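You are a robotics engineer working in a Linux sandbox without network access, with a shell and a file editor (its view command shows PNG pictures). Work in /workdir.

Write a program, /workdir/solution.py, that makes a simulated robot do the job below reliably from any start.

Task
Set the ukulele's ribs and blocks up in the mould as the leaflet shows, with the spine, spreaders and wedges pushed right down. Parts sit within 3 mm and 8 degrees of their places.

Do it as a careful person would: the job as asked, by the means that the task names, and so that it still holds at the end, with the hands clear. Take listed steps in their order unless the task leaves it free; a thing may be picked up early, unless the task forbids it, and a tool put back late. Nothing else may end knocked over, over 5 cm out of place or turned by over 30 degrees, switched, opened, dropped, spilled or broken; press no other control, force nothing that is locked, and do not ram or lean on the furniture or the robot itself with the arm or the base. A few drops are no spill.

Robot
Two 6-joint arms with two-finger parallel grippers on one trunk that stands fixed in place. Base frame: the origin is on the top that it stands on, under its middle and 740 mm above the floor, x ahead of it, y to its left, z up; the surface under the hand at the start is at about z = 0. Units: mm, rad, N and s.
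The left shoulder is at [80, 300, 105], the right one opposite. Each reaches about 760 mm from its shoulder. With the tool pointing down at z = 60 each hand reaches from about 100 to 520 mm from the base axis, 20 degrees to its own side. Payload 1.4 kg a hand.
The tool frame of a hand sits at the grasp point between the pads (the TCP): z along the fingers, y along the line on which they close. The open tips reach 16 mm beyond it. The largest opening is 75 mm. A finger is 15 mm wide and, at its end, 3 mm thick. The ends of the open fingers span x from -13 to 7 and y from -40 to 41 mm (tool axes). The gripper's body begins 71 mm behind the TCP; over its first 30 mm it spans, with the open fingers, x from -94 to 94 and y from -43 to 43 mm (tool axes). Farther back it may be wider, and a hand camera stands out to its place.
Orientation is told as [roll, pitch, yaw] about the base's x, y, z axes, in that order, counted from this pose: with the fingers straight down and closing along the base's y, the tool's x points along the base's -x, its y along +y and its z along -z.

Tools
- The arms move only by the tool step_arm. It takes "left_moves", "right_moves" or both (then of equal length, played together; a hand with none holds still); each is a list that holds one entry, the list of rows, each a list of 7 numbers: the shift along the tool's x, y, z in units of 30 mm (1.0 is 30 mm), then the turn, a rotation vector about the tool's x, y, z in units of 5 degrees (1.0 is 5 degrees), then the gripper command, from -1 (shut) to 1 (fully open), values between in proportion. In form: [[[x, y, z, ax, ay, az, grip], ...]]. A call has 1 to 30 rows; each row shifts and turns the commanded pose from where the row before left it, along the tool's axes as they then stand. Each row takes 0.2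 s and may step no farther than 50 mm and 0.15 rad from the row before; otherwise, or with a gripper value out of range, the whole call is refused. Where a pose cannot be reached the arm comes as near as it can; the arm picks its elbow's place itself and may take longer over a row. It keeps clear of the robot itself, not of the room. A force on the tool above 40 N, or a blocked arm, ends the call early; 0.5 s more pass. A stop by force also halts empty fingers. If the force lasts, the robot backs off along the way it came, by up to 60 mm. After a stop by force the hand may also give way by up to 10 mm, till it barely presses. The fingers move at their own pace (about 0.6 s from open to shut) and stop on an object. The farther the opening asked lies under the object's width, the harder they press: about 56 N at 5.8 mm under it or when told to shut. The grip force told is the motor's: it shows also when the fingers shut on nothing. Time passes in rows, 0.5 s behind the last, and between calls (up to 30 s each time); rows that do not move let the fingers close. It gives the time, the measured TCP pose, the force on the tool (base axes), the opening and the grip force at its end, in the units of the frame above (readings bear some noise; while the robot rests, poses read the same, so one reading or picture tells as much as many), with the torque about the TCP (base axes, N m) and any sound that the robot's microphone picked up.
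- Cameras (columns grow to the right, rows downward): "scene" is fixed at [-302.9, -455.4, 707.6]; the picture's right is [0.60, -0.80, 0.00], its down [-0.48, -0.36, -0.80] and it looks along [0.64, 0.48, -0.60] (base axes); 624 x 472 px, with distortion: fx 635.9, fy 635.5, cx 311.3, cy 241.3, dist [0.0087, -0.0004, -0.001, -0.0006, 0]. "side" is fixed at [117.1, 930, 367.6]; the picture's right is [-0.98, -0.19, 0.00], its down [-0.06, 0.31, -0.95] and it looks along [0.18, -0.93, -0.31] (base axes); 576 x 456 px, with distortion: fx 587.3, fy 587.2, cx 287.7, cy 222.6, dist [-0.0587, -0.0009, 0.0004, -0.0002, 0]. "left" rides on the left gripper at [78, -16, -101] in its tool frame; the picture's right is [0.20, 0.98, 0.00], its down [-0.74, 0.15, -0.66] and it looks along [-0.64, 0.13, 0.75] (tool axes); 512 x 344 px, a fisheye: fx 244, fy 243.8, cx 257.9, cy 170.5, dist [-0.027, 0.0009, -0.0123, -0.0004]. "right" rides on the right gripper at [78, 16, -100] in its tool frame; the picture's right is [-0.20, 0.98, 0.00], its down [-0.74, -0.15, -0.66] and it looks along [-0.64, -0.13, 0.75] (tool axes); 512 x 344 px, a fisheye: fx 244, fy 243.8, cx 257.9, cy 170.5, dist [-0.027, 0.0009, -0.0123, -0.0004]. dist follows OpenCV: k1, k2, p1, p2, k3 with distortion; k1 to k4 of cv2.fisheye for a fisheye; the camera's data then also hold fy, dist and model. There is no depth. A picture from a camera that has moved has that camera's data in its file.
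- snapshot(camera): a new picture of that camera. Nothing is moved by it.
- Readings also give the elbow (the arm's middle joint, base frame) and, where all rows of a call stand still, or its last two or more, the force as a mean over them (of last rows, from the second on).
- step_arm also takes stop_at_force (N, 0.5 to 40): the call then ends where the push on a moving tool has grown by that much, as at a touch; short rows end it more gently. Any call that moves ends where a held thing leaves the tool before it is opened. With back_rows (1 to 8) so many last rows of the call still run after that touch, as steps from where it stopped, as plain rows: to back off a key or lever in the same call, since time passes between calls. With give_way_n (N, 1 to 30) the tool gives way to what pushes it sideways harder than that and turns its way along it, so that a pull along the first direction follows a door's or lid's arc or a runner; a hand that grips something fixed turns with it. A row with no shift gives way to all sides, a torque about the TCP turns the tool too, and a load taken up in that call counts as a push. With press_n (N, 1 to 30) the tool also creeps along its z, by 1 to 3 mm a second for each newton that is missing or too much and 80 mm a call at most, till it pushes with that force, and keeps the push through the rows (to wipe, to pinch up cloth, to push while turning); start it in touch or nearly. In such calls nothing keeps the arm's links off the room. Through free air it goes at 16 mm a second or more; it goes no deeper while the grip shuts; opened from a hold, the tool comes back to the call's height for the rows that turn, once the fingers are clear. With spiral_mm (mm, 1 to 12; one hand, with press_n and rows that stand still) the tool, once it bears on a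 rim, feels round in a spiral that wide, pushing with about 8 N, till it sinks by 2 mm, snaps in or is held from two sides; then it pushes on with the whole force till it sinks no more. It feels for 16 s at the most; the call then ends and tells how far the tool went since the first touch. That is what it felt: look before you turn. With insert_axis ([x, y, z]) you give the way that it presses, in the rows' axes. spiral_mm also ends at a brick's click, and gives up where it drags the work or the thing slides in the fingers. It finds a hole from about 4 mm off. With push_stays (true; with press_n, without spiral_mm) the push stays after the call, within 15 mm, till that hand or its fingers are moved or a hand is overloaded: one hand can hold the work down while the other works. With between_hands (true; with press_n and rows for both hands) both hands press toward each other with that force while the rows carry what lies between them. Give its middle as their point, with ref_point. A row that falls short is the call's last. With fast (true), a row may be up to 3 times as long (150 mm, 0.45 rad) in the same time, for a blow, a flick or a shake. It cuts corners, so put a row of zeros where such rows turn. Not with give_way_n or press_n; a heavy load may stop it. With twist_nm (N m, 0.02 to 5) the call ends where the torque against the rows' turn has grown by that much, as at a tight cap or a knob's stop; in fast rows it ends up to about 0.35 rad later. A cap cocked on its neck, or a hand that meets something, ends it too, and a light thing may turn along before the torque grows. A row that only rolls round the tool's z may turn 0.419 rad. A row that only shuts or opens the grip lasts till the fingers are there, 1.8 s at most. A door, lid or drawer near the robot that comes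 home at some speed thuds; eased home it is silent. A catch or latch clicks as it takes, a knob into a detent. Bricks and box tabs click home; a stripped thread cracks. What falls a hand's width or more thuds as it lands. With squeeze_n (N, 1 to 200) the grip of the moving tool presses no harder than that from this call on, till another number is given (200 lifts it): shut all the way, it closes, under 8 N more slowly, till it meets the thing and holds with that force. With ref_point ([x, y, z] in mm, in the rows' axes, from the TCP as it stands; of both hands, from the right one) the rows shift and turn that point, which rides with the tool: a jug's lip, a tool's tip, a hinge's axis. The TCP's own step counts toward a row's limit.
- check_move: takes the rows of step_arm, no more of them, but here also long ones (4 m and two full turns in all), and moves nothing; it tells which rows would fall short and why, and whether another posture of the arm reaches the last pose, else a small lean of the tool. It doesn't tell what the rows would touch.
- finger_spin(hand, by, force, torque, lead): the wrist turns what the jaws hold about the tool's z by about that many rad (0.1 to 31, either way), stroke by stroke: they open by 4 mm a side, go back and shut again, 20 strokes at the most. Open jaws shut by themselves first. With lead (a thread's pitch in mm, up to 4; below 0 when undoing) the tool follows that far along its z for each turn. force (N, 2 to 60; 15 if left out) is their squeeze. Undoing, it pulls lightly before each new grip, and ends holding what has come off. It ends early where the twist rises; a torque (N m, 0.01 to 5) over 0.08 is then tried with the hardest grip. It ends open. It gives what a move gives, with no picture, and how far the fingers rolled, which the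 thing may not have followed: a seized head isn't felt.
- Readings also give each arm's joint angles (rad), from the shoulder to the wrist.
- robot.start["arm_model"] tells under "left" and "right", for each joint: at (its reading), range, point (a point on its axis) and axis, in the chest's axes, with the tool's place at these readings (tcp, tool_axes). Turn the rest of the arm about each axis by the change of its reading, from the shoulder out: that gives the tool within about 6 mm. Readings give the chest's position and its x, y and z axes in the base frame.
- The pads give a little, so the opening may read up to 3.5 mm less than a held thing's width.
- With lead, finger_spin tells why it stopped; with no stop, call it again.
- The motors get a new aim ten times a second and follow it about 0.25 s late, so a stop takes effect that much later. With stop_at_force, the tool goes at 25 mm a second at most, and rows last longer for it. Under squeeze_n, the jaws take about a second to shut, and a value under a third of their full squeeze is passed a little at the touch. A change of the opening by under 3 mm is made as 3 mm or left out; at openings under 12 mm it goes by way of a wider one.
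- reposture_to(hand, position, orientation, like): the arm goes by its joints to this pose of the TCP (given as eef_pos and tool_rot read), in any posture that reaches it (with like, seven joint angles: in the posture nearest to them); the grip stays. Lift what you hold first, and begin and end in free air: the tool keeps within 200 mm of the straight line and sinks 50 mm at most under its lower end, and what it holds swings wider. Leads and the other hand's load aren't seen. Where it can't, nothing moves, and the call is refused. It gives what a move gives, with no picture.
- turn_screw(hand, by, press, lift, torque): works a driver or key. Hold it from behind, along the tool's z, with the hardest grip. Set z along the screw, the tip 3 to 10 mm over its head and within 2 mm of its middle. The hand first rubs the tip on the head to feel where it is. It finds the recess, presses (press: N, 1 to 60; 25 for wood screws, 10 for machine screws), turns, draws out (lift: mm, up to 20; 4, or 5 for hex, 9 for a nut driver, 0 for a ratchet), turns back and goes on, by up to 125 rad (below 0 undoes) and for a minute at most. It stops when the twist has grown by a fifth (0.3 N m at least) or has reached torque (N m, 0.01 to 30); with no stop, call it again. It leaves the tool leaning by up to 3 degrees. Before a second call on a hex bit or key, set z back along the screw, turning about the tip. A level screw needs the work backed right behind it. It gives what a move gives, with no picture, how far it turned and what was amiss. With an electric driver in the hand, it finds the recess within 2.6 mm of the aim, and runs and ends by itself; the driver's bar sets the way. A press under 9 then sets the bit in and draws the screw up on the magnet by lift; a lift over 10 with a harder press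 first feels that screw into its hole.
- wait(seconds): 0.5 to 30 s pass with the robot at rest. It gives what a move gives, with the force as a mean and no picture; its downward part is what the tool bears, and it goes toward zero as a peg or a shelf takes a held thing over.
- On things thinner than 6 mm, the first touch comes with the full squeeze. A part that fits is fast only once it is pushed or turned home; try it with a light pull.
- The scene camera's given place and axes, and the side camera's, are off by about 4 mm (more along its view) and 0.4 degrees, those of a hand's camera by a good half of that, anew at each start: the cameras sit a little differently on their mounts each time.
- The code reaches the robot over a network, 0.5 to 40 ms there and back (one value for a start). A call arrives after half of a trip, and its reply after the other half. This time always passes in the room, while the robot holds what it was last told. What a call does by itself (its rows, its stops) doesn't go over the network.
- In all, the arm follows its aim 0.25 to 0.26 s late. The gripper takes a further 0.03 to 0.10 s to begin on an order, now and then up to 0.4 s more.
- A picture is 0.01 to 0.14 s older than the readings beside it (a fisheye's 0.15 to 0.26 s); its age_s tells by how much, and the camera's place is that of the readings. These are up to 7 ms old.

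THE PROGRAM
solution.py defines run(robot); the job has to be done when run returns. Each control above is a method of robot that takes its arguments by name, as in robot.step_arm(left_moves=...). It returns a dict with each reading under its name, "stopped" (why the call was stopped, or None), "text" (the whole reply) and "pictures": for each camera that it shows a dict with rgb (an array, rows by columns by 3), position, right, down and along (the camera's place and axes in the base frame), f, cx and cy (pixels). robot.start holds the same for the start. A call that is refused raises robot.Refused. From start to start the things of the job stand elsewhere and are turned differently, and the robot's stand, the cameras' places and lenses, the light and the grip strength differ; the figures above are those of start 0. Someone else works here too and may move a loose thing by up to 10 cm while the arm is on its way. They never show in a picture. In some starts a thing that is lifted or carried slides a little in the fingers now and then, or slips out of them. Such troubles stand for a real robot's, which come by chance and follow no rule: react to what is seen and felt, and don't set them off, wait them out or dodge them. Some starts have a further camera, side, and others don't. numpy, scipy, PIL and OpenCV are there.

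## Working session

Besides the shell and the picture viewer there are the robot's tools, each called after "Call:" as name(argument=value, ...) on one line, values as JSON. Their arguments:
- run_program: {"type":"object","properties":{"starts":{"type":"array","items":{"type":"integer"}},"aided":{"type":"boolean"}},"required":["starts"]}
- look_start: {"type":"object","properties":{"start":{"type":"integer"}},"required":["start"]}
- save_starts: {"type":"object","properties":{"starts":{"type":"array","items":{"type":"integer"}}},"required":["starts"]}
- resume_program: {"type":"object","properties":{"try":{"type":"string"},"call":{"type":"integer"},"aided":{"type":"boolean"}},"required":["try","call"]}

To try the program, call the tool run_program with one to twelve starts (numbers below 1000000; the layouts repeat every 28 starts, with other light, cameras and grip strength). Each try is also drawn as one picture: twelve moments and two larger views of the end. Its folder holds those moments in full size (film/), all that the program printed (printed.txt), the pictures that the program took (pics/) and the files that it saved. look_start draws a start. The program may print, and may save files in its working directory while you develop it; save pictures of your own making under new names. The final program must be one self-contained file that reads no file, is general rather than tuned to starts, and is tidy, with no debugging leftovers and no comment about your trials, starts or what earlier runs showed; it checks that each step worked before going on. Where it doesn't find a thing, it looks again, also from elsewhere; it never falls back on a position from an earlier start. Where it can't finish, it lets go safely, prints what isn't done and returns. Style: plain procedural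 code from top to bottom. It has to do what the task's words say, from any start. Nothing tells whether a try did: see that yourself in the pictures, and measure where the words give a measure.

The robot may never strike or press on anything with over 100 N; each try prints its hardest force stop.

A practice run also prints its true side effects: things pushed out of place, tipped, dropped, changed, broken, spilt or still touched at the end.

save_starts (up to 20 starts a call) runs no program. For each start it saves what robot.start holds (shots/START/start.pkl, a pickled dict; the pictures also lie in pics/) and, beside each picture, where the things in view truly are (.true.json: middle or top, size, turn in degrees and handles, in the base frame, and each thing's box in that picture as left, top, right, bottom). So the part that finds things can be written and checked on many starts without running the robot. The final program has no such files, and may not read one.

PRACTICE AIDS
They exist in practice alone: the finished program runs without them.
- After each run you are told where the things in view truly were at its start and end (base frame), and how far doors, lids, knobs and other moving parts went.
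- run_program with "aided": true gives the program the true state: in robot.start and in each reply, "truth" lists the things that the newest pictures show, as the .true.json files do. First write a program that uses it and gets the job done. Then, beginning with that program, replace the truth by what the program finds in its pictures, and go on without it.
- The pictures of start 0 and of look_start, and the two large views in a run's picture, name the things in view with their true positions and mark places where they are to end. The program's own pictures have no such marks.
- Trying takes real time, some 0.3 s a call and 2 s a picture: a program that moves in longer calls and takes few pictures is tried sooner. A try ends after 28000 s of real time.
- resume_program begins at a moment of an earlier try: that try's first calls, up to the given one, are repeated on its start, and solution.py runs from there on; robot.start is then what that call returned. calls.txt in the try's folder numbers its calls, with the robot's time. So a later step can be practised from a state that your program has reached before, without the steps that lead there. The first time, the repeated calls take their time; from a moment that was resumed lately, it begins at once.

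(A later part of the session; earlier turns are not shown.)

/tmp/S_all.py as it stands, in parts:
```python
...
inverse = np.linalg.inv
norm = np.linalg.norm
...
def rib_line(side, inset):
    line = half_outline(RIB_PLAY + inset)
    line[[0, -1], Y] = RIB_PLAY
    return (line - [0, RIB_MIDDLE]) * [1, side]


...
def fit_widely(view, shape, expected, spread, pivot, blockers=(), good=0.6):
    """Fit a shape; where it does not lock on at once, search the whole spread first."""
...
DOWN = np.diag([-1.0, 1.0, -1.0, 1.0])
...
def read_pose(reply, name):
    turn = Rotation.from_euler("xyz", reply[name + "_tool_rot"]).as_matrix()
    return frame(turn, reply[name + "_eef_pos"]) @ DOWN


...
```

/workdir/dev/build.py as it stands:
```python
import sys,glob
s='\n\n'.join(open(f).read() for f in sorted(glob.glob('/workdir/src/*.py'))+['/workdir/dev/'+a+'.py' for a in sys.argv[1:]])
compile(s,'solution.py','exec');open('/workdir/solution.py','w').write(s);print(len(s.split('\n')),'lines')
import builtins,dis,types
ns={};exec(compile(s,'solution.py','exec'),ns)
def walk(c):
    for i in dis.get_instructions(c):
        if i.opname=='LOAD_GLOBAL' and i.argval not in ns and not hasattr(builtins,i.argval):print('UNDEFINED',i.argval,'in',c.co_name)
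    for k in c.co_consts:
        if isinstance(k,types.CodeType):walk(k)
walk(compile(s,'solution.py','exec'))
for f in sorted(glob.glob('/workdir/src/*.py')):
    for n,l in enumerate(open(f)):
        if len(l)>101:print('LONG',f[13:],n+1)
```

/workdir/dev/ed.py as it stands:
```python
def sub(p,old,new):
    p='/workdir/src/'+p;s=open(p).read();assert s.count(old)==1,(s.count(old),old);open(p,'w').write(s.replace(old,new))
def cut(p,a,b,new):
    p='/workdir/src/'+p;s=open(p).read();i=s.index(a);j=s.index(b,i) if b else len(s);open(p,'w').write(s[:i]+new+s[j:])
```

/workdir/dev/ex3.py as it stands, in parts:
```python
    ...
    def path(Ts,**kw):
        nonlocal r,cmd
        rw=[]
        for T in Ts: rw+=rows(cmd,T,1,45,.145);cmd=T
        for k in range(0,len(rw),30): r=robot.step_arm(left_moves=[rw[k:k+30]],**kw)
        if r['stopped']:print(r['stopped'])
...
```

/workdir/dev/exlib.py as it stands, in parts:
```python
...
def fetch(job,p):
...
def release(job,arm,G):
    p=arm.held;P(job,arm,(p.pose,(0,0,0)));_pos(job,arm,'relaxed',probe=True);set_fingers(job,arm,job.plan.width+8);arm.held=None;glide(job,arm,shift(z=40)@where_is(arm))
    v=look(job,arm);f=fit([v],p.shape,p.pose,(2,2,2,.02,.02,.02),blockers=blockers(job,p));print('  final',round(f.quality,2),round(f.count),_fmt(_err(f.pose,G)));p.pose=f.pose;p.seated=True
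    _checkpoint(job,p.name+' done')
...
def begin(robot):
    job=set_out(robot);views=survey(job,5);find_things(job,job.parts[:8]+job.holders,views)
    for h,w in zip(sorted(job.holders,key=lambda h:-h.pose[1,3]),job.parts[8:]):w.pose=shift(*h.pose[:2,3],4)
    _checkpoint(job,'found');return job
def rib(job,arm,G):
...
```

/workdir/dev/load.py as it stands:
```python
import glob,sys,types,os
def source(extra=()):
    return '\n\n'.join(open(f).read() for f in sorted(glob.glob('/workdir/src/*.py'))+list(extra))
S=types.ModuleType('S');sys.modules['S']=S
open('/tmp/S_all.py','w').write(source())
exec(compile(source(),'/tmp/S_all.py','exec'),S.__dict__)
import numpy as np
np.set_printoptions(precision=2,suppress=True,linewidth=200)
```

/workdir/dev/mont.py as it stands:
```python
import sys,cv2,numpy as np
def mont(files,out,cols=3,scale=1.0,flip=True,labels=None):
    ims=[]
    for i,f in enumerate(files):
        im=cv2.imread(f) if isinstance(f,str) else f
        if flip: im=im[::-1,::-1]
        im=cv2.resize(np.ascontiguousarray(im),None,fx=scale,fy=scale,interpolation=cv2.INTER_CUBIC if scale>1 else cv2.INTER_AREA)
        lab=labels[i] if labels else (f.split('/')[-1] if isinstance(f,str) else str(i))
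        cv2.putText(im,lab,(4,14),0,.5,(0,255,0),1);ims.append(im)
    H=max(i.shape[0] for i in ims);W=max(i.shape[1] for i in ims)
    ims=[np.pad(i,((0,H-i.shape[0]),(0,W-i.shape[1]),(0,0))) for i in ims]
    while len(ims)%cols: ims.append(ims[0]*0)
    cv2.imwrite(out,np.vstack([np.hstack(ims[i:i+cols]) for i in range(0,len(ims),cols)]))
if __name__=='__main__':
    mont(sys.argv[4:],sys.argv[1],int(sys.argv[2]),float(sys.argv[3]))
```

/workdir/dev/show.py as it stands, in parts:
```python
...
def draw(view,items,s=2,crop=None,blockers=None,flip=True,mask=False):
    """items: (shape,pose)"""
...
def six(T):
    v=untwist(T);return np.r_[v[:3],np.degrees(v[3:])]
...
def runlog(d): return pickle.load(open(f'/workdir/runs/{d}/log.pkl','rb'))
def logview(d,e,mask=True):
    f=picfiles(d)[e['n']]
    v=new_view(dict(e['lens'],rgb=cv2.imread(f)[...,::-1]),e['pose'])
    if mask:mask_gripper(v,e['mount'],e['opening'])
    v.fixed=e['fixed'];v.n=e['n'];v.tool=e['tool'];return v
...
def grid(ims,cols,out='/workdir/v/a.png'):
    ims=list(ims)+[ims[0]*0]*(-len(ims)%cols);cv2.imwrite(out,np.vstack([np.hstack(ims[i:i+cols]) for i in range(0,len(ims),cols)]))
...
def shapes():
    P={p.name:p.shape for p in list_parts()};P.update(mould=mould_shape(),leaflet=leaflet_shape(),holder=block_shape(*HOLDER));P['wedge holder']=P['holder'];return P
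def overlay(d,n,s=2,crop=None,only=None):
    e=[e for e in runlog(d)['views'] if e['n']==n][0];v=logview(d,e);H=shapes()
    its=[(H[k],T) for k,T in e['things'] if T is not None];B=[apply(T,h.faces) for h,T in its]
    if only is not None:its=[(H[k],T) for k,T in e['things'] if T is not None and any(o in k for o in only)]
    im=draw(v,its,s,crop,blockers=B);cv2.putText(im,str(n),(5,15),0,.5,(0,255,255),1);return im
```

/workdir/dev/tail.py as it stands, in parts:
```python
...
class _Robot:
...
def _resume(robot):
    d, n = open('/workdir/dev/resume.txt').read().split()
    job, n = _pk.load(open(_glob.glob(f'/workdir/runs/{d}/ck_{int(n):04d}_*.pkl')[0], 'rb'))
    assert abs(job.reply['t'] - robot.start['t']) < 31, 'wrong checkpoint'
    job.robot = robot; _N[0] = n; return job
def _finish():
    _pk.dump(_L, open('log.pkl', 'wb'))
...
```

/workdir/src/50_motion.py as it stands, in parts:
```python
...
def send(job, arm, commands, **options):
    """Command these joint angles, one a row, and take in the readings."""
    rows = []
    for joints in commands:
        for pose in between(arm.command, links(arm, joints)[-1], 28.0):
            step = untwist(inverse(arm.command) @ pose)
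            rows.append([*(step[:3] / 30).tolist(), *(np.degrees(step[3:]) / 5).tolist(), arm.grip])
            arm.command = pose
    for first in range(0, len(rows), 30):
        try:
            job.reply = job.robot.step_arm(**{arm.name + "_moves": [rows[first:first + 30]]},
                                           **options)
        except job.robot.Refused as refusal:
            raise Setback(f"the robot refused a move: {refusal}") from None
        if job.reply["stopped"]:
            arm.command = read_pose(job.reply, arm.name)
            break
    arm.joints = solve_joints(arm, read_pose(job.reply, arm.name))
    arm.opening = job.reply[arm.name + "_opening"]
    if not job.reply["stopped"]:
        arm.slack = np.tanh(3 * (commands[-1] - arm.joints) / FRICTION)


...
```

```bash
cd /workdir && python3 - <<'EOF'
import sys;sys.path.insert(0,'/workdir/dev')
from ed import *
sub('50_motion.py','''            arm.command = read_pose(job.reply, arm.name)
            break''','''            for each in job.arms:
                each.command = read_pose(job.reply, each.name)
            break''')
EOF
cat > dev/ex11.py <<'EOF'
def run(robot):
    robot=_Robot(robot);globals()['_VERBOSE']=False
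    try:
        job=_resume(robot);job.arms[1].command=read_pose(job.reply,'right')
        for p in job.parts[1:2]:
            arm,G=fetch(job,p);rib(job,arm,G);release(job,arm,G)
        fetch(job,job.parts[2])
    finally:_finish()
EOF
echo "017_start2 101" > dev/resume.txt; python3 dev/build.py tail exlib ex11
```

```text
1584 lines
```

Call:
resume_program(try="017_start2", call=101)

```text
start 2: the program ran to its end; ended at 271 s after 50 calls; force stops 0; side effects: uk neck is still touched; picture: runs/018_start2/film.png
truly, at the start (base frame, mm): bent mahogany rib middle [310.0, -160.0, 28.0], turned -90.0 degrees; bent mahogany rib middle [310.0, 200.0, 28.0], turned 90.0 degrees; wide neck block middle [155.0, -135.0, 36.0], turned -117.0 degrees; narrow tail block middle [123.0, 49.0, 36.0], turned 175.0 degrees; notched spine middle [368.0, -305.0, 20.0], turned 80.0 degrees; long spreader middle [379.0, 308.0, 24.0], turned -31.0 degrees; short spreader middle [101.0, -144.0, 24.0], turned 98.0 degrees; medium spreader middle [211.0, 294.0, 24.0], turned -9.0 degrees; walnut wedge middle [375.0, -132.0, 48.0], turned 0.0 degrees; walnut wedge middle [375.0, 172.0, 48.0], turned 0.0 degrees; brass saddle middle [278.0, 356.0, 7.0], turned -90.0 degrees; silver bridge bar middle [387.0, 440.0, 6.0], turned 0.0 degrees; black tailpiece middle [330.0, 440.0, 6.0], turned 0.0 degrees; brass saddle middle [278.0, 404.0, 7.0], turned -90.0 degrees; brass thumb nut middle [228.0, 358.0, 5.0], turned -90.0 degrees; brass saddle middle [278.0, 452.0, 7.0], turned -90.0 degrees
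truly, at the end (base frame, mm): bent mahogany rib middle [313.0, -26.0, 79.0], turned -91.0 degrees; bent mahogany rib middle [249.0, 213.0, 32.0], turned -162.0 degrees; wide neck block middle [413.0, 17.0, 156.0], turned -90.0 degrees; narrow tail block middle [123.0, 49.0, 36.0], turned 175.0 degrees; notched spine middle [368.0, -305.0, 20.0], turned 80.0 degrees; long spreader middle [379.0, 308.0, 24.0], turned -31.0 degrees; short spreader middle [101.0, -144.0, 24.0], turned 98.0 degrees; medium spreader middle [215.0, 318.0, 8.0], turned -9.0 degrees; walnut wedge middle [375.0, -132.0, 48.0], turned 0.0 degrees; walnut wedge middle [375.0, 172.0, 48.0], turned 0.0 degrees; white spacer collar middle [177.0, 448.0, 4.0], turned -90.0 degrees; leaflet middle [571.0, 19.0, 133.0], turned -89.0 degrees; white spacer collar middle [177.0, 500.0, 4.0], turned -90.0 degrees; brass thumb nut middle [228.0, 456.0, 5.0], turned -90.0 degrees; brass thumb nut middle [228.0, 505.0, 5.0], turned -90.0 degrees; brass thumb nut middle [228.0, 407.0, 5.0], turned -90.0 degrees
* right rib right cost 2.3 rise 66 tool [ 10. -54.  71.   1.  -8.  19.]
  opening 2.9 inhand   0.2  -0.2  -3.7  -0.3   0.7  -3.9
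 [112] hover     -3.8  -1.2  67.6  -1.1  -1.9   0.9 q0.55 F[-1  0  0] | free  -1.7  -1.5  65.4  -1.8  -1.9   1.5 q0.71 n62
== checkpoint call 112 t=219.1 right rib hover
 [114] high       2.5 -15.1  54.7  -2.3  -1.1   1.2 q0.53 F[-1 -1  2] | free   4.2 -15.5  52.9  -2.9  -1.3   1.7 q0.72 n61
 [116] high      -0.2 -11.1  54.8  -1.7  -0.6   0.2 q0.54 F[-4 -4 -3]
 [118] high      -1.1 -10.0  54.8  -1.6  -0.5   0.2 q0.54 F[-3 -4 -2]
 [120] gate      -3.2 -10.9  38.3  -1.9   0.0   0.2 q0.53 F[ 0 -1  7] | free  -1.4 -11.2  36.6  -2.4  -0.2   0.8 q0.74 n62
 [122] gate       0.0  -5.5  37.9  -0.7  -0.5   0.3 q0.52 F[0 0 2]
 [124] gate       2.3  -2.8  38.0  -0.3  -1.0   0.2 q0.51 F[-1 -2  1]
 [126] in?        2.2  -3.3  36.6  -0.0  -1.0   0.2 q0.53 F[ 4  1 13]
 [128] wiggle     2.7  -3.4  36.2   0.3  -1.4   0.1 q0.52 F[ 1  3 10]
 [130] wiggle     2.7  -3.3  36.3   0.3  -1.5   0.1 q0.52 F[ 2  2 10]
 [132] wiggle     2.7  -3.3  36.3   0.3  -1.6   0.2 q0.51 F[ 1  1 11]
 [134] down       4.7  -1.7  35.4   2.3  -3.6   0.4 q0.51 F[-2  0 25]
 [136] wall       4.6  -1.8  35.5   2.2  -3.8   0.4 q0.51 F[-1  5 27]
 [138] relaxed    5.1  -1.5  35.3   2.5  -4.1   0.5 q0.51 F[3 4 5] | free   4.1  -2.1  36.1   1.7  -1.5   0.6 q0.67 n35
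  final 0.57 50   7.4  -3.1  36.0   2.6  -3.1   0.2
== checkpoint call 141 t=252.5 right rib done
* neck block right cost 4.4 rise 113 tool [ 98.   0.  74.  -0. -32.  -0.]
  opening 37.4 inhand  -0.0   0.2 -14.5  -0.2   2.0   1.2
 [151] hover     -1.7  -2.5 112.5  -0.9  -1.0   1.8 q0.43FREE F[-2 -1  0] | free  -4.9  -2.5 111.3  -0.7   4.1   1.4 q0.63 n69
== checkpoint call 151 t=271.2 neck block hover
```

```bash
cd /workdir && ls runs/018_start2/film runs/018_start2/pics | head -24; sed -n '62,68p;99,104p' runs/018_start2/calls.txt; sed -n '62,68p;99,104p' runs/017_start2/calls.txt; python3 - <<'EOF'
import sys;sys.path.insert(0,'/workdir/dev')
from show import *
d='018_start2'
grid([overlay(d,112,1,only=['rib','mould']),cv2.resize(cv2.imread(sorted(glob.glob(f'runs/{d}/film/*.png'))[0]),(512,344))],2)
EOF
```

```text
runs/018_start2/film:
00_128s.png
01_138s.png
02_145s.png
03_169s.png
04_180s.png
05_191s.png
06_202s.png
07_215s.png
08_228s.png
09_257s.png
10_271s.png
11_271s.png

runs/018_start2/pics:
126_left.json
126_left.png
130_right.json
130_right.png
134_right.json
134_right.png
135_right.json
135_right.png
139_right.json
62 142.8 s step_arm
63 142.8 s snapshot
64 142.9 s snapshot
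65 145.3 s step_arm
66 146.9 s step_arm
67 151.0 s step_arm
68 151.0 s snapshot
99 193.7 s step_arm
100 195.7 s step_arm
101 195.7 s snapshot
102 202.2 s step_arm
103 207.2 s step_arm
104 207.2 s snapshot
62 142.8 s step_arm
63 142.8 s snapshot
64 142.9 s snapshot
65 145.9 s step_arm
66 147.4 s step_arm
67 151.5 s step_arm
68 151.5 s snapshot
99 194.2 s step_arm
100 196.1 s step_arm
101 196.1 s snapshot
102 202.7 s step_arm
103 207.7 s step_arm
104 207.7 s snapshot
```

View /workdir/v/a.png

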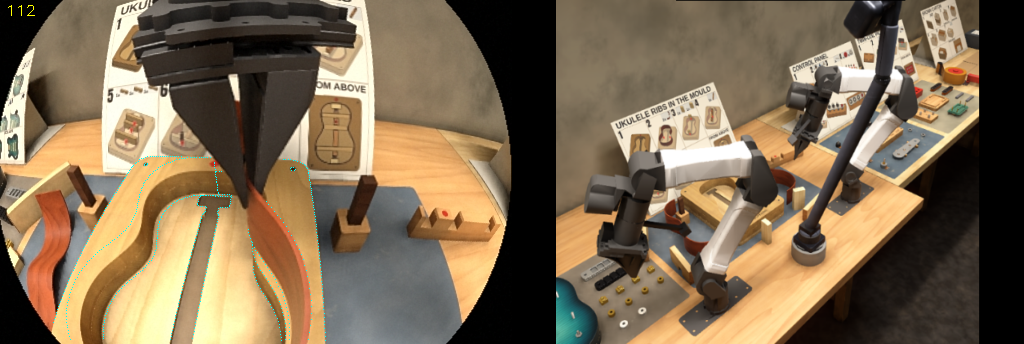

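```bash
cd /workdir; (python3 dev/t24.py 0 1 2 3 4 5 6 > /tmp/a.txt & python3 dev/t24.py 7 8 9 10 11 12 13 > /tmp/b.txt; wait; cat /tmp/a.txt /tmp/b.txt)
```

```text
0 [310. 120.] l1.8/0/w3/d14 l2.4/8/w3/d14 l2.4/-16/w38/d16 l2.5/8/w30/d34 r3.9/-24/w18/d21 l3.0/-8/w16/d14 r7.6/-24/w16/d13 l3.1/-8/w16/d14 l2.7/-16/w14/d11 l3.6/-24/w14/d10 5s
1 [360. -30.] l2.2/-8/w3/d12 r2.2/-8/w3/d12 r8.1/24/w18/d10 r2.6/-8/w30/d16 r1.2/-8/w18/d26 l3.0/-8/w16/d14 r3.2/-16/w16/d14 r3.5/-16/w16/d18 l4.2/-40/w14/d14 r3.6/-24/w14/d10 5s
2 [310.  20.] l1.9/0/w3/d14 r2.2/-8/w3/d12 l2.8/-24/w38/d15 l1.7/0/w30/d34 r1.2/-8/w18/d26 l3.0/-8/w16/d14 r3.7/-16/w16/d14 --NONE-- l3.0/-24/w14/d10 r4.0/-32/w14/d10 5s
3 [ 360. -230.] r2.2/-8/w3/d12 r2.1/0/w3/d14 r2.4/-16/w38/d16 r1.7/0/w30/d34 r1.1/0/w18/d26 l4.3/-40/w16/d24 r3.0/-8/w16/d14 r3.2/-8/w16/d14 r2.6/-16/w14/d11 r3.6/-8/w14/d11 8s
4 [310.  20.] l1.9/0/w3/d14 r2.2/-8/w3/d12 l2.8/-24/w38/d15 l1.9/0/w30/d34 --NONE-- l3.0/-8/w16/d14 r3.2/-8/w16/d14 l3.2/-16/w16/d14 l3.0/-24/w14/d10 r4.0/-32/w14/d10 5s
5 [360. -30.] l2.2/-8/w3/d12 r2.2/-8/w3/d12 r3.0/-24/w38/d21 r1.9/0/w30/d34 r1.2/-8/w18/d26 l3.0/-8/w16/d14 r3.2/-16/w16/d14 --NONE-- l4.2/-40/w14/d14 r3.6/-24/w14/d10 4s
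6 [360. 120.] l1.8/0/w3/d14 l2.9/24/w3/d11 l2.4/-16/w38/d16 l2.0/0/w30/d34 --NONE-- l3.0/-8/w16/d14 l3.2/-16/w16/d14 l3.2/-16/w16/d14 l3.0/-24/w14/d10 l4.0/-32/w14/d10 3s
7 [360. 120.] l1.8/0/w3/d14 r3.3/-24/w3/d11 l2.4/-16/w38/d16 l2.7/0/w30/d28 r4.7/-32/w18/d13 l3.0/-8/w16/d14 l3.0/-8/w16/d14 l3.2/-16/w16/d14 l3.0/-24/w14/d10 l4.0/-32/w14/d10 6s
8 [ 360. -130.] r2.9/16/w3/d14 r2.2/-8/w3/d12 r2.4/-16/w38/d16 r3.1/-24/w30/d15 --NONE-- l3.5/-24/w16/d17 r3.0/-8/w16/d14 r3.2/-16/w16/d14 r3.3/-24/w14/d10 r3.6/-16/w14/d11 6s
9 [360. 120.] l1.8/0/w3/d14 l2.9/24/w3/d11 l2.4/-16/w38/d16 l2.7/0/w30/d28 l4.0/-24/w18/d21 l3.0/-8/w16/d14 l4.4/-16/w16/d14 l3.2/-16/w16/d14 l3.0/-24/w14/d10 l4.0/-32/w14/d10 5s
10 [ 360. -130.] r2.9/16/w3/d14 r2.2/-8/w3/d12 r7.8/24/w18/d10 r1.7/0/w30/d34 --NONE-- l3.5/-24/w16/d17 r3.0/-8/w16/d14 r3.2/-16/w16/d14 r3.3/-24/w14/d10 r3.6/-16/w14/d11 7s
11 [360. 120.] l1.8/0/w3/d14 l2.9/24/w3/d11 l2.4/-16/w38/d16 l1.7/0/w30/d34 --NONE-- l3.0/-8/w16/d14 --NONE-- l3.2/-16/w16/d14 l3.0/-24/w14/d10 l4.0/-32/w14/d10 4s
12 [360.  70.] l2.2/0/w3/d14 r2.7/-16/w3/d12 l2.8/-24/w38/d15 l1.7/0/w30/d34 --NONE-- l3.0/-8/w16/d14 l3.2/-16/w16/d14 l4.1/-16/w16/d14 l3.0/-24/w14/d10 r4.3/-32/w14/d10 4s
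13 [360. 120.] l1.8/0/w3/d14 l3.0/24/w3/d11 l2.4/-16/w38/d16 l2.6/0/w30/d22 r4.7/-32/w18/d13 l3.0/-8/w16/d14 l3.0/-8/w16/d14 l3.6/8/w16/d14 l3.0/-24/w14/d10 l4.0/-32/w14/d10 5s
```

```bash
cd /workdir && cat > dev/ex11.py <<'EOF'
def run(robot):
    robot=_Robot(robot);globals()['_VERBOSE']=False
    try:
        job=begin(robot)
        for p in job.parts[:2]:
            arm,G=fetch(job,p);rib(job,arm,G);release(job,arm,G)
        fetch(job,job.parts[2])
    finally:_finish()
EOF
python3 dev/build.py tail exlib ex11
```

```text
1584 lines
```

Call:
run_program(starts=[3])

```text
start 3: the program crashed; ended at 227 s after 112 calls; force stops 0; side effects: none; picture: runs/019_start3/film.png
truly, at the start (base frame, mm): bent mahogany rib middle [351.0, -421.0, 28.0], turned -89.0 degrees; bent mahogany rib middle [360.0, -50.0, 28.0], turned 90.0 degrees; wide neck block middle [283.0, -384.0, 36.0], turned -115.0 degrees; narrow tail block middle [104.0, -100.0, 36.0], turned 137.0 degrees; notched spine middle [307.0, -558.0, 20.0], turned 7.0 degrees; long spreader middle [556.0, 35.0, 24.0], turned -173.0 degrees; short spreader middle [162.0, -469.0, 24.0], turned -20.0 degrees; medium spreader middle [200.0, 69.0, 24.0], turned -33.0 degrees; walnut wedge middle [425.0, -382.0, 48.0], turned 0.0 degrees; walnut wedge middle [425.0, -78.0, 48.0], turned 0.0 degrees; brass saddle middle [328.0, 250.0, 7.0], turned -90.0 degrees; black tailpiece middle [380.0, 190.0, 6.0], turned 0.0 degrees; silver bridge bar middle [437.0, 190.0, 6.0], turned 0.0 degrees; brass saddle middle [328.0, 202.0, 7.0], turned -90.0 degrees; brass thumb nut middle [278.0, 255.0, 5.0], turned -90.0 degrees; brass thumb nut middle [278.0, 206.0, 5.0], turned -90.0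 degrees
truly, at the end (base frame, mm): bent mahogany rib middle [360.0, -270.0, 43.0], turned -89.0 degrees; bent mahogany rib middle [337.0, -200.0, 65.0], turned 87.0 degrees; wide neck block middle [283.0, -384.0, 36.0], turned -115.0 degrees; narrow tail block middle [104.0, -100.0, 36.0], turned 137.0 degrees; notched spine middle [307.0, -558.0, 20.0], turned 7.0 degrees; long spreader middle [556.0, 35.0, 24.0], turned -173.0 degrees; short spreader middle [162.0, -469.0, 24.0], turned -20.0 degrees; medium spreader middle [200.0, 69.0, 24.0], turned -33.0 degrees; walnut wedge middle [425.0, -382.0, 48.0], turned 0.0 degrees; walnut wedge middle [425.0, -78.0, 48.0], turned 0.0 degrees; leaflet middle [620.0, -228.0, 133.0], turned -91.0 degrees; teal bass body middle [345.0, 492.0, 33.0], turned -90.0 degrees; white spacer collar middle [227.0, 250.0, 4.0], turned -90.0 degrees; brass thumb nut middle [278.0, 255.0, 5.0], turned -90.0 degrees; white spacer collar middle [227.0, 198.0, 4.0], turned -90.0 degrees; brass saddle middle [328.0, 250.0, 7.0], turned -90.0 degrees
.1  -5.6  54.3  -0.2   0.8  -0.0 q0.83 F[ 0  1 -3] | free  -0.6  -5.8  55.9  -0.1   1.3   0.2 q0.23 n112
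 [68] gate      -2.7  -7.2  37.0  -0.6   1.0  -0.0 q0.82 F[5 2 3] | free  -3.0  -7.2  39.3  -0.8   0.9  -0.0 q0.19 n108
 [70] gate      -2.6  -6.9  36.9  -0.5   0.9   0.2 q0.83 F[4 2 3]
 [72] gate      -2.5  -6.6  36.9  -0.4   0.9   0.0 q0.82 F[4 2 3]
 [74] in?       -1.7  -6.5  36.1  -0.1   0.3  -0.2 q0.82 F[ 6 -1  6]
 [76] wiggle    -0.9  -6.9  35.1  -0.2   0.2  -0.1 q0.83 F[1 0 6]
 [78] wiggle   -21.4 -14.1  29.8  -1.8   4.5   0.0 q0.84 F[-3 -2  3]
 [80] down     -15.6 -13.6  23.0  -1.4   2.2   0.2 q0.86 F[ 2 -1 22]
 [82] wall     -14.9 -12.9  22.8  -1.4   2.0   0.2 q0.86 F[ 0 -5 23]
 [84] relaxed  -15.1 -13.9  22.9  -1.7   2.0   0.2 q0.85 F[-1  0  3] | free -13.7 -14.1  19.9  -1.8   1.1  -0.7 q0.33 n109
  final 0.31 133 -16.0 -13.5  21.0  -1.9   0.9  -0.7
== checkpoint call 87 t=194.0 left rib done
* right rib right cost 2.2 rise 89 tool [ 10. -54.  73.   1.  -8.  19.]
  opening 2.4 inhand   0.4  -0.2  -1.9  -0.0   0.6  -2.8
 [97] hover     -1.4   0.6  89.2  -0.2   0.2  -0.6 q0.53 F[-4 -2 -2] | free   1.3   0.4  87.3  -0.5  -1.4   0.1 q0.69 n65
== checkpoint call 97 t=209.1 right rib hover
 [99] high      -0.0  -1.0  57.5  -0.0   0.5   0.6 q0.53 F[5 2 3] | free   2.8  -1.1  55.7  -0.2  -1.4   1.2 q0.67 n63
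 [101] gate      -0.8  -0.1  36.4   0.1   0.6  -0.6 q0.51 F[5 1 2] | free   1.1  -0.5  34.5  -0.3  -0.4  -0.1 q0.72 n63
 [103] in?       -0.9   0.4  29.6   0.0   0.4   0.2 q0.50 F[6 0 2]
 [105] down      -1.0   0.4   1.7  -0.2   0.1   0.2 q0.52 F[ 0 -1  5]
 [107] wall      -0.8  -0.2   1.6  -0.3   0.1   0.2 q0.52 F[0 4 8]
 [109] relaxed   -0.3  -0.1   1.6  -0.3   0.1   0.2 q0.51 F[1 0 1] | free   1.6   0.1   0.8  -0.1  -1.5   0.5 q0.64 n65
  final 0.66 79  -0.2  -0.4   1.5  -0.8  -0.4   0.4
== checkpoint call 112 t=226.5 right rib done
Traceback (most recent call last):
  File "solution.py", line 1582, in run
    fetch(job,job.parts[2])
    ~~~~~^^^^^^^^^^^^^^^^^^
  File "solution.py", line 1545, in fetch
    plan=job.plan=plan_carry(job,p,p.pose,goal_poses(p),hover_rise(job,p));arm=plan.arm
                                                                               ^^^^^^^^
AttributeError: 'NoneType' object has no attribute 'arm'
```

```bash
cd /workdir && head -8 runs/019_start3/printed.txt | cut -c1-170; python3 - <<'EOF'
import sys;sys.path.insert(0,'/workdir/dev')
from show import *
d='019_start3';ns=[e['n'] for e in runlog(d)['views'] if 54<e['n']<80];print(ns)
grid([overlay(d,n,1,only=['left rib','mould']) for n in (ns[0],ns[2],ns[3],72)],2)
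for m in runlog(d)['moves']:
    if 62<m['n']<80:print(m['n'],m['rows'],((m['cmd']-m['q'])*1000).round(),((m['q']-m['q0'])*1000).round(),m['F'],m['M'])
EOF
```

```text
== checkpoint call 53 t=125.4 found
* left rib right cost 2.2 rise 46 tool [ 10.  54.  73.  -1.  -8. -19.]
  opening 2.4 inhand  -3.4  -0.1  -1.9   0.2  -0.3   1.0
 [64] hover     -1.4  -0.9  42.1   0.1   0.7   0.5 q0.80 F[-2  1  1] | free   1.1  -2.0  40.2  -0.4  -0.2   0.4 q0.22 n127
== checkpoint call 64 t=170.7 left rib hover
 [66] high      -1.1  -5.6  54.3  -0.2   0.8  -0.0 q0.83 F[ 0  1 -3] | free  -0.6  -5.8  55.9  -0.1   1.3   0.2 q0.23 n112
 [68] gate      -2.7  -7.2  37.0  -0.6   1.0  -0.0 q0.82 F[5 2 3] | free  -3.0  -7.2  39.3  -0.8   0.9  -0.0 q0.19 n108
 [70] gate      -2.6  -6.9  36.9  -0.5   0.9   0.2 q0.83 F[4 2 3]
[56, 60, 61, 64, 66, 68, 70, 72, 74, 76, 78]
63 17 [ -8.  14.   8. -15. -17. -11.] [-315. -298.  391. -106.  -29. -370.] [-2.1, 0.6, 1.2] [-0.09, 0.03, -0.07]
65 6 [ -8. -30. -27.  23.  15. -16.] [-10.  -1. -51.  57.  14.   1.] [-0.3, 1.3, -2.8] [0.04, -0.07, -0.06]
67 5 [ -9. -28.  19. -31.  12. -14.] [  1.  -1.  72. -68.   3.   1.] [5.0, 2.2, 3.2] [0.06, 0.16, -0.04]
69 3 [ -8. -26.  17. -32. -23.  -9.] [-1. -1.  2. -2. -8. -5.] [4.4, 1.6, 2.7] [-0.09, 0.14, -0.05]
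71 2 [ -7. -26.  17. -31. -20.  25.] [-1. -0.  0. -0. -2.  4.] [4.4, 1.8, 2.9] [-0.06, 0.12, 0.1]
73 3 [  9. -14.  27. -40. -18.  17.] [  5. -10.  16. -19.  -2.   1.] [6.2, -1.0, 5.5] [0.02, 0.31, 0.09]
75 13 [  0.  27.  20. -15.  12.  -4.] [-1.  3.  2. -3.  9. -3.] [1.0, -0.3, 6.5] [0.18, 0.36, 0.0]
77 13 [  2.  19.   1. -62.   9.   3.] [ 1.  8. 20. 49.  2.  1.] [-3.4, -1.7, 2.9] [0.04, 0.29, 0.03]
79 10 [  13.   58.   61. -126.    7.   16.] [  2. -20.  51. -69.   4.  -3.] [1.8, -1.2, 21.9] [-0.24, 0.26, -0.02]
```

View /workdir/v/a.png

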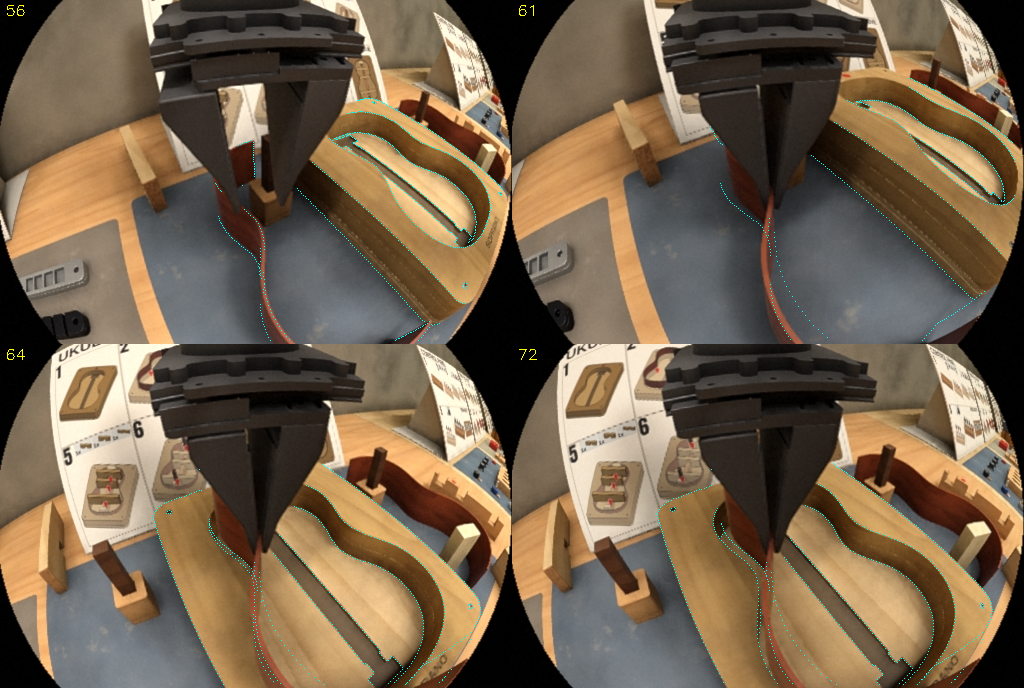

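```bash
cd /workdir && python3 - <<'EOF'
import sys;sys.path.insert(0,'/workdir/dev')
from show import *
d='019_start3';L={e['n']:e for e in runlog(d)['views']};H=shapes()['left rib']
ims=[]
for n in(56,61):
    v=logview(d,L[n]);T=dict(L[n]['things'])['left rib'];print(n,six(T),six(L[n]['tool']@inverse(DOWN)),L[n]['quality'])
    for sp in([3,3,1,.006,.006,.04],[8,8,1,.006,.006,.15],[8,8,5,.1,.1,.15]):
        f=fit_widely(v,H,T,np.array(sp),T,good=1.0);print('  ',six(f.pose),round(f.quality,2),round(f.count))
    ims+=[draw(v,[],3,(170,150,340,344)),draw(v,[(H,f.pose)],3,(170,150,340,344))]
grid(ims[2:],2)
EOF
```

```text
56 [ -0.74 191.3   -0.28  -0.17   0.11   0.19] [  9.37 197.09 104.99  -1.59  -8.54 -17.59] 0.8218802726979721
   [  0.23 190.05  -0.1   -0.16   0.03  -0.1 ] 0.71 150
   [  0.23 190.04  -0.11  -0.16   0.03  -0.1 ] 0.71 150
   [  0.27 190.05  -0.12  -0.16  -0.05  -0.09] 0.71 150
61 [  1.11 192.55  -0.26   0.37  -0.08  -1.38] [ 12.4  195.11  57.24  -1.    -7.75 -20.27] 0.8290709364223477
   [  0.5  193.1   -0.15   0.18  -0.01  -8.09] 0.7 82
   [  0.53 193.06  -0.25   0.21   0.01  -8.17] 0.69 83
   [  0.44 193.01  -0.36   0.09   0.08  -8.12] 0.7 84
```

View /workdir/v/a.png

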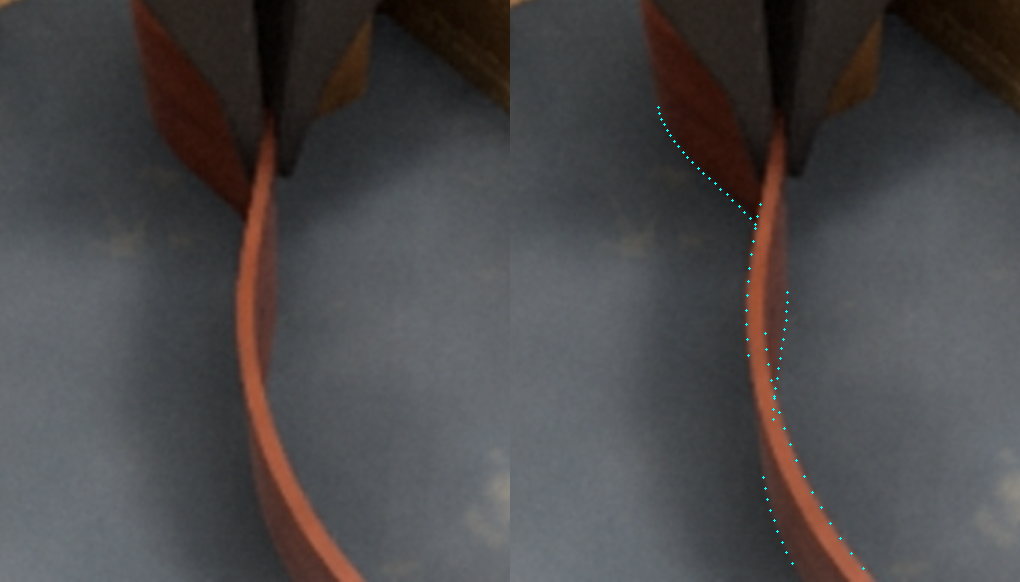

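```bash
cd /workdir && python3 - <<'EOF'
import sys;sys.path.insert(0,'/workdir/dev')
from show import *
l=rib_line(1,1.3)+[0,50];d=np.gradient(l,axis=0);h=np.unwrap(np.arctan2(d[:,1],d[:,0]));c=np.gradient(h)/norm(d,axis=1)
w=norm(d,axis=1);print('com',(l*w[:,None]).sum(0)/w.sum())
for k in range(14,52,2):print(k,l[k].round(1),round(np.degrees(h[k])-180),round(np.degrees(c[k]),2))
EOF
```

```text
com [-3.87 51.23]
14 [85.8 58.8] -17 1.32
16 [74.5 60.9] -3 1.14
18 [62.1 60.1] 9 0.78
20 [49.9 57.3] 16 0.35
22 [39.4 54. ] 17 -0.29
24 [31.2 51.8] 11 -0.99
26 [24.6 51. ] 3 -1.62
28 [19.  51.2] -8 -1.81
30 [14.  52.3] -16 -1.32
32 [ 9.2 54. ] -21 -0.91
34 [ 4.3 56.1] -26 -0.91
36 [-0.9 58.9] -31 -0.59
38 [-6.5 62.5] -33 -0.01
40 [-12.9  66.6] -31 0.35
42 [-20.1  70.7] -27 0.59
44 [-28.3  74.4] -21 0.78
46 [-37.2  77.2] -13 0.88
48 [-46.6  78.7] -5 0.79
50 [-56.4  79. ] 2 0.7
```

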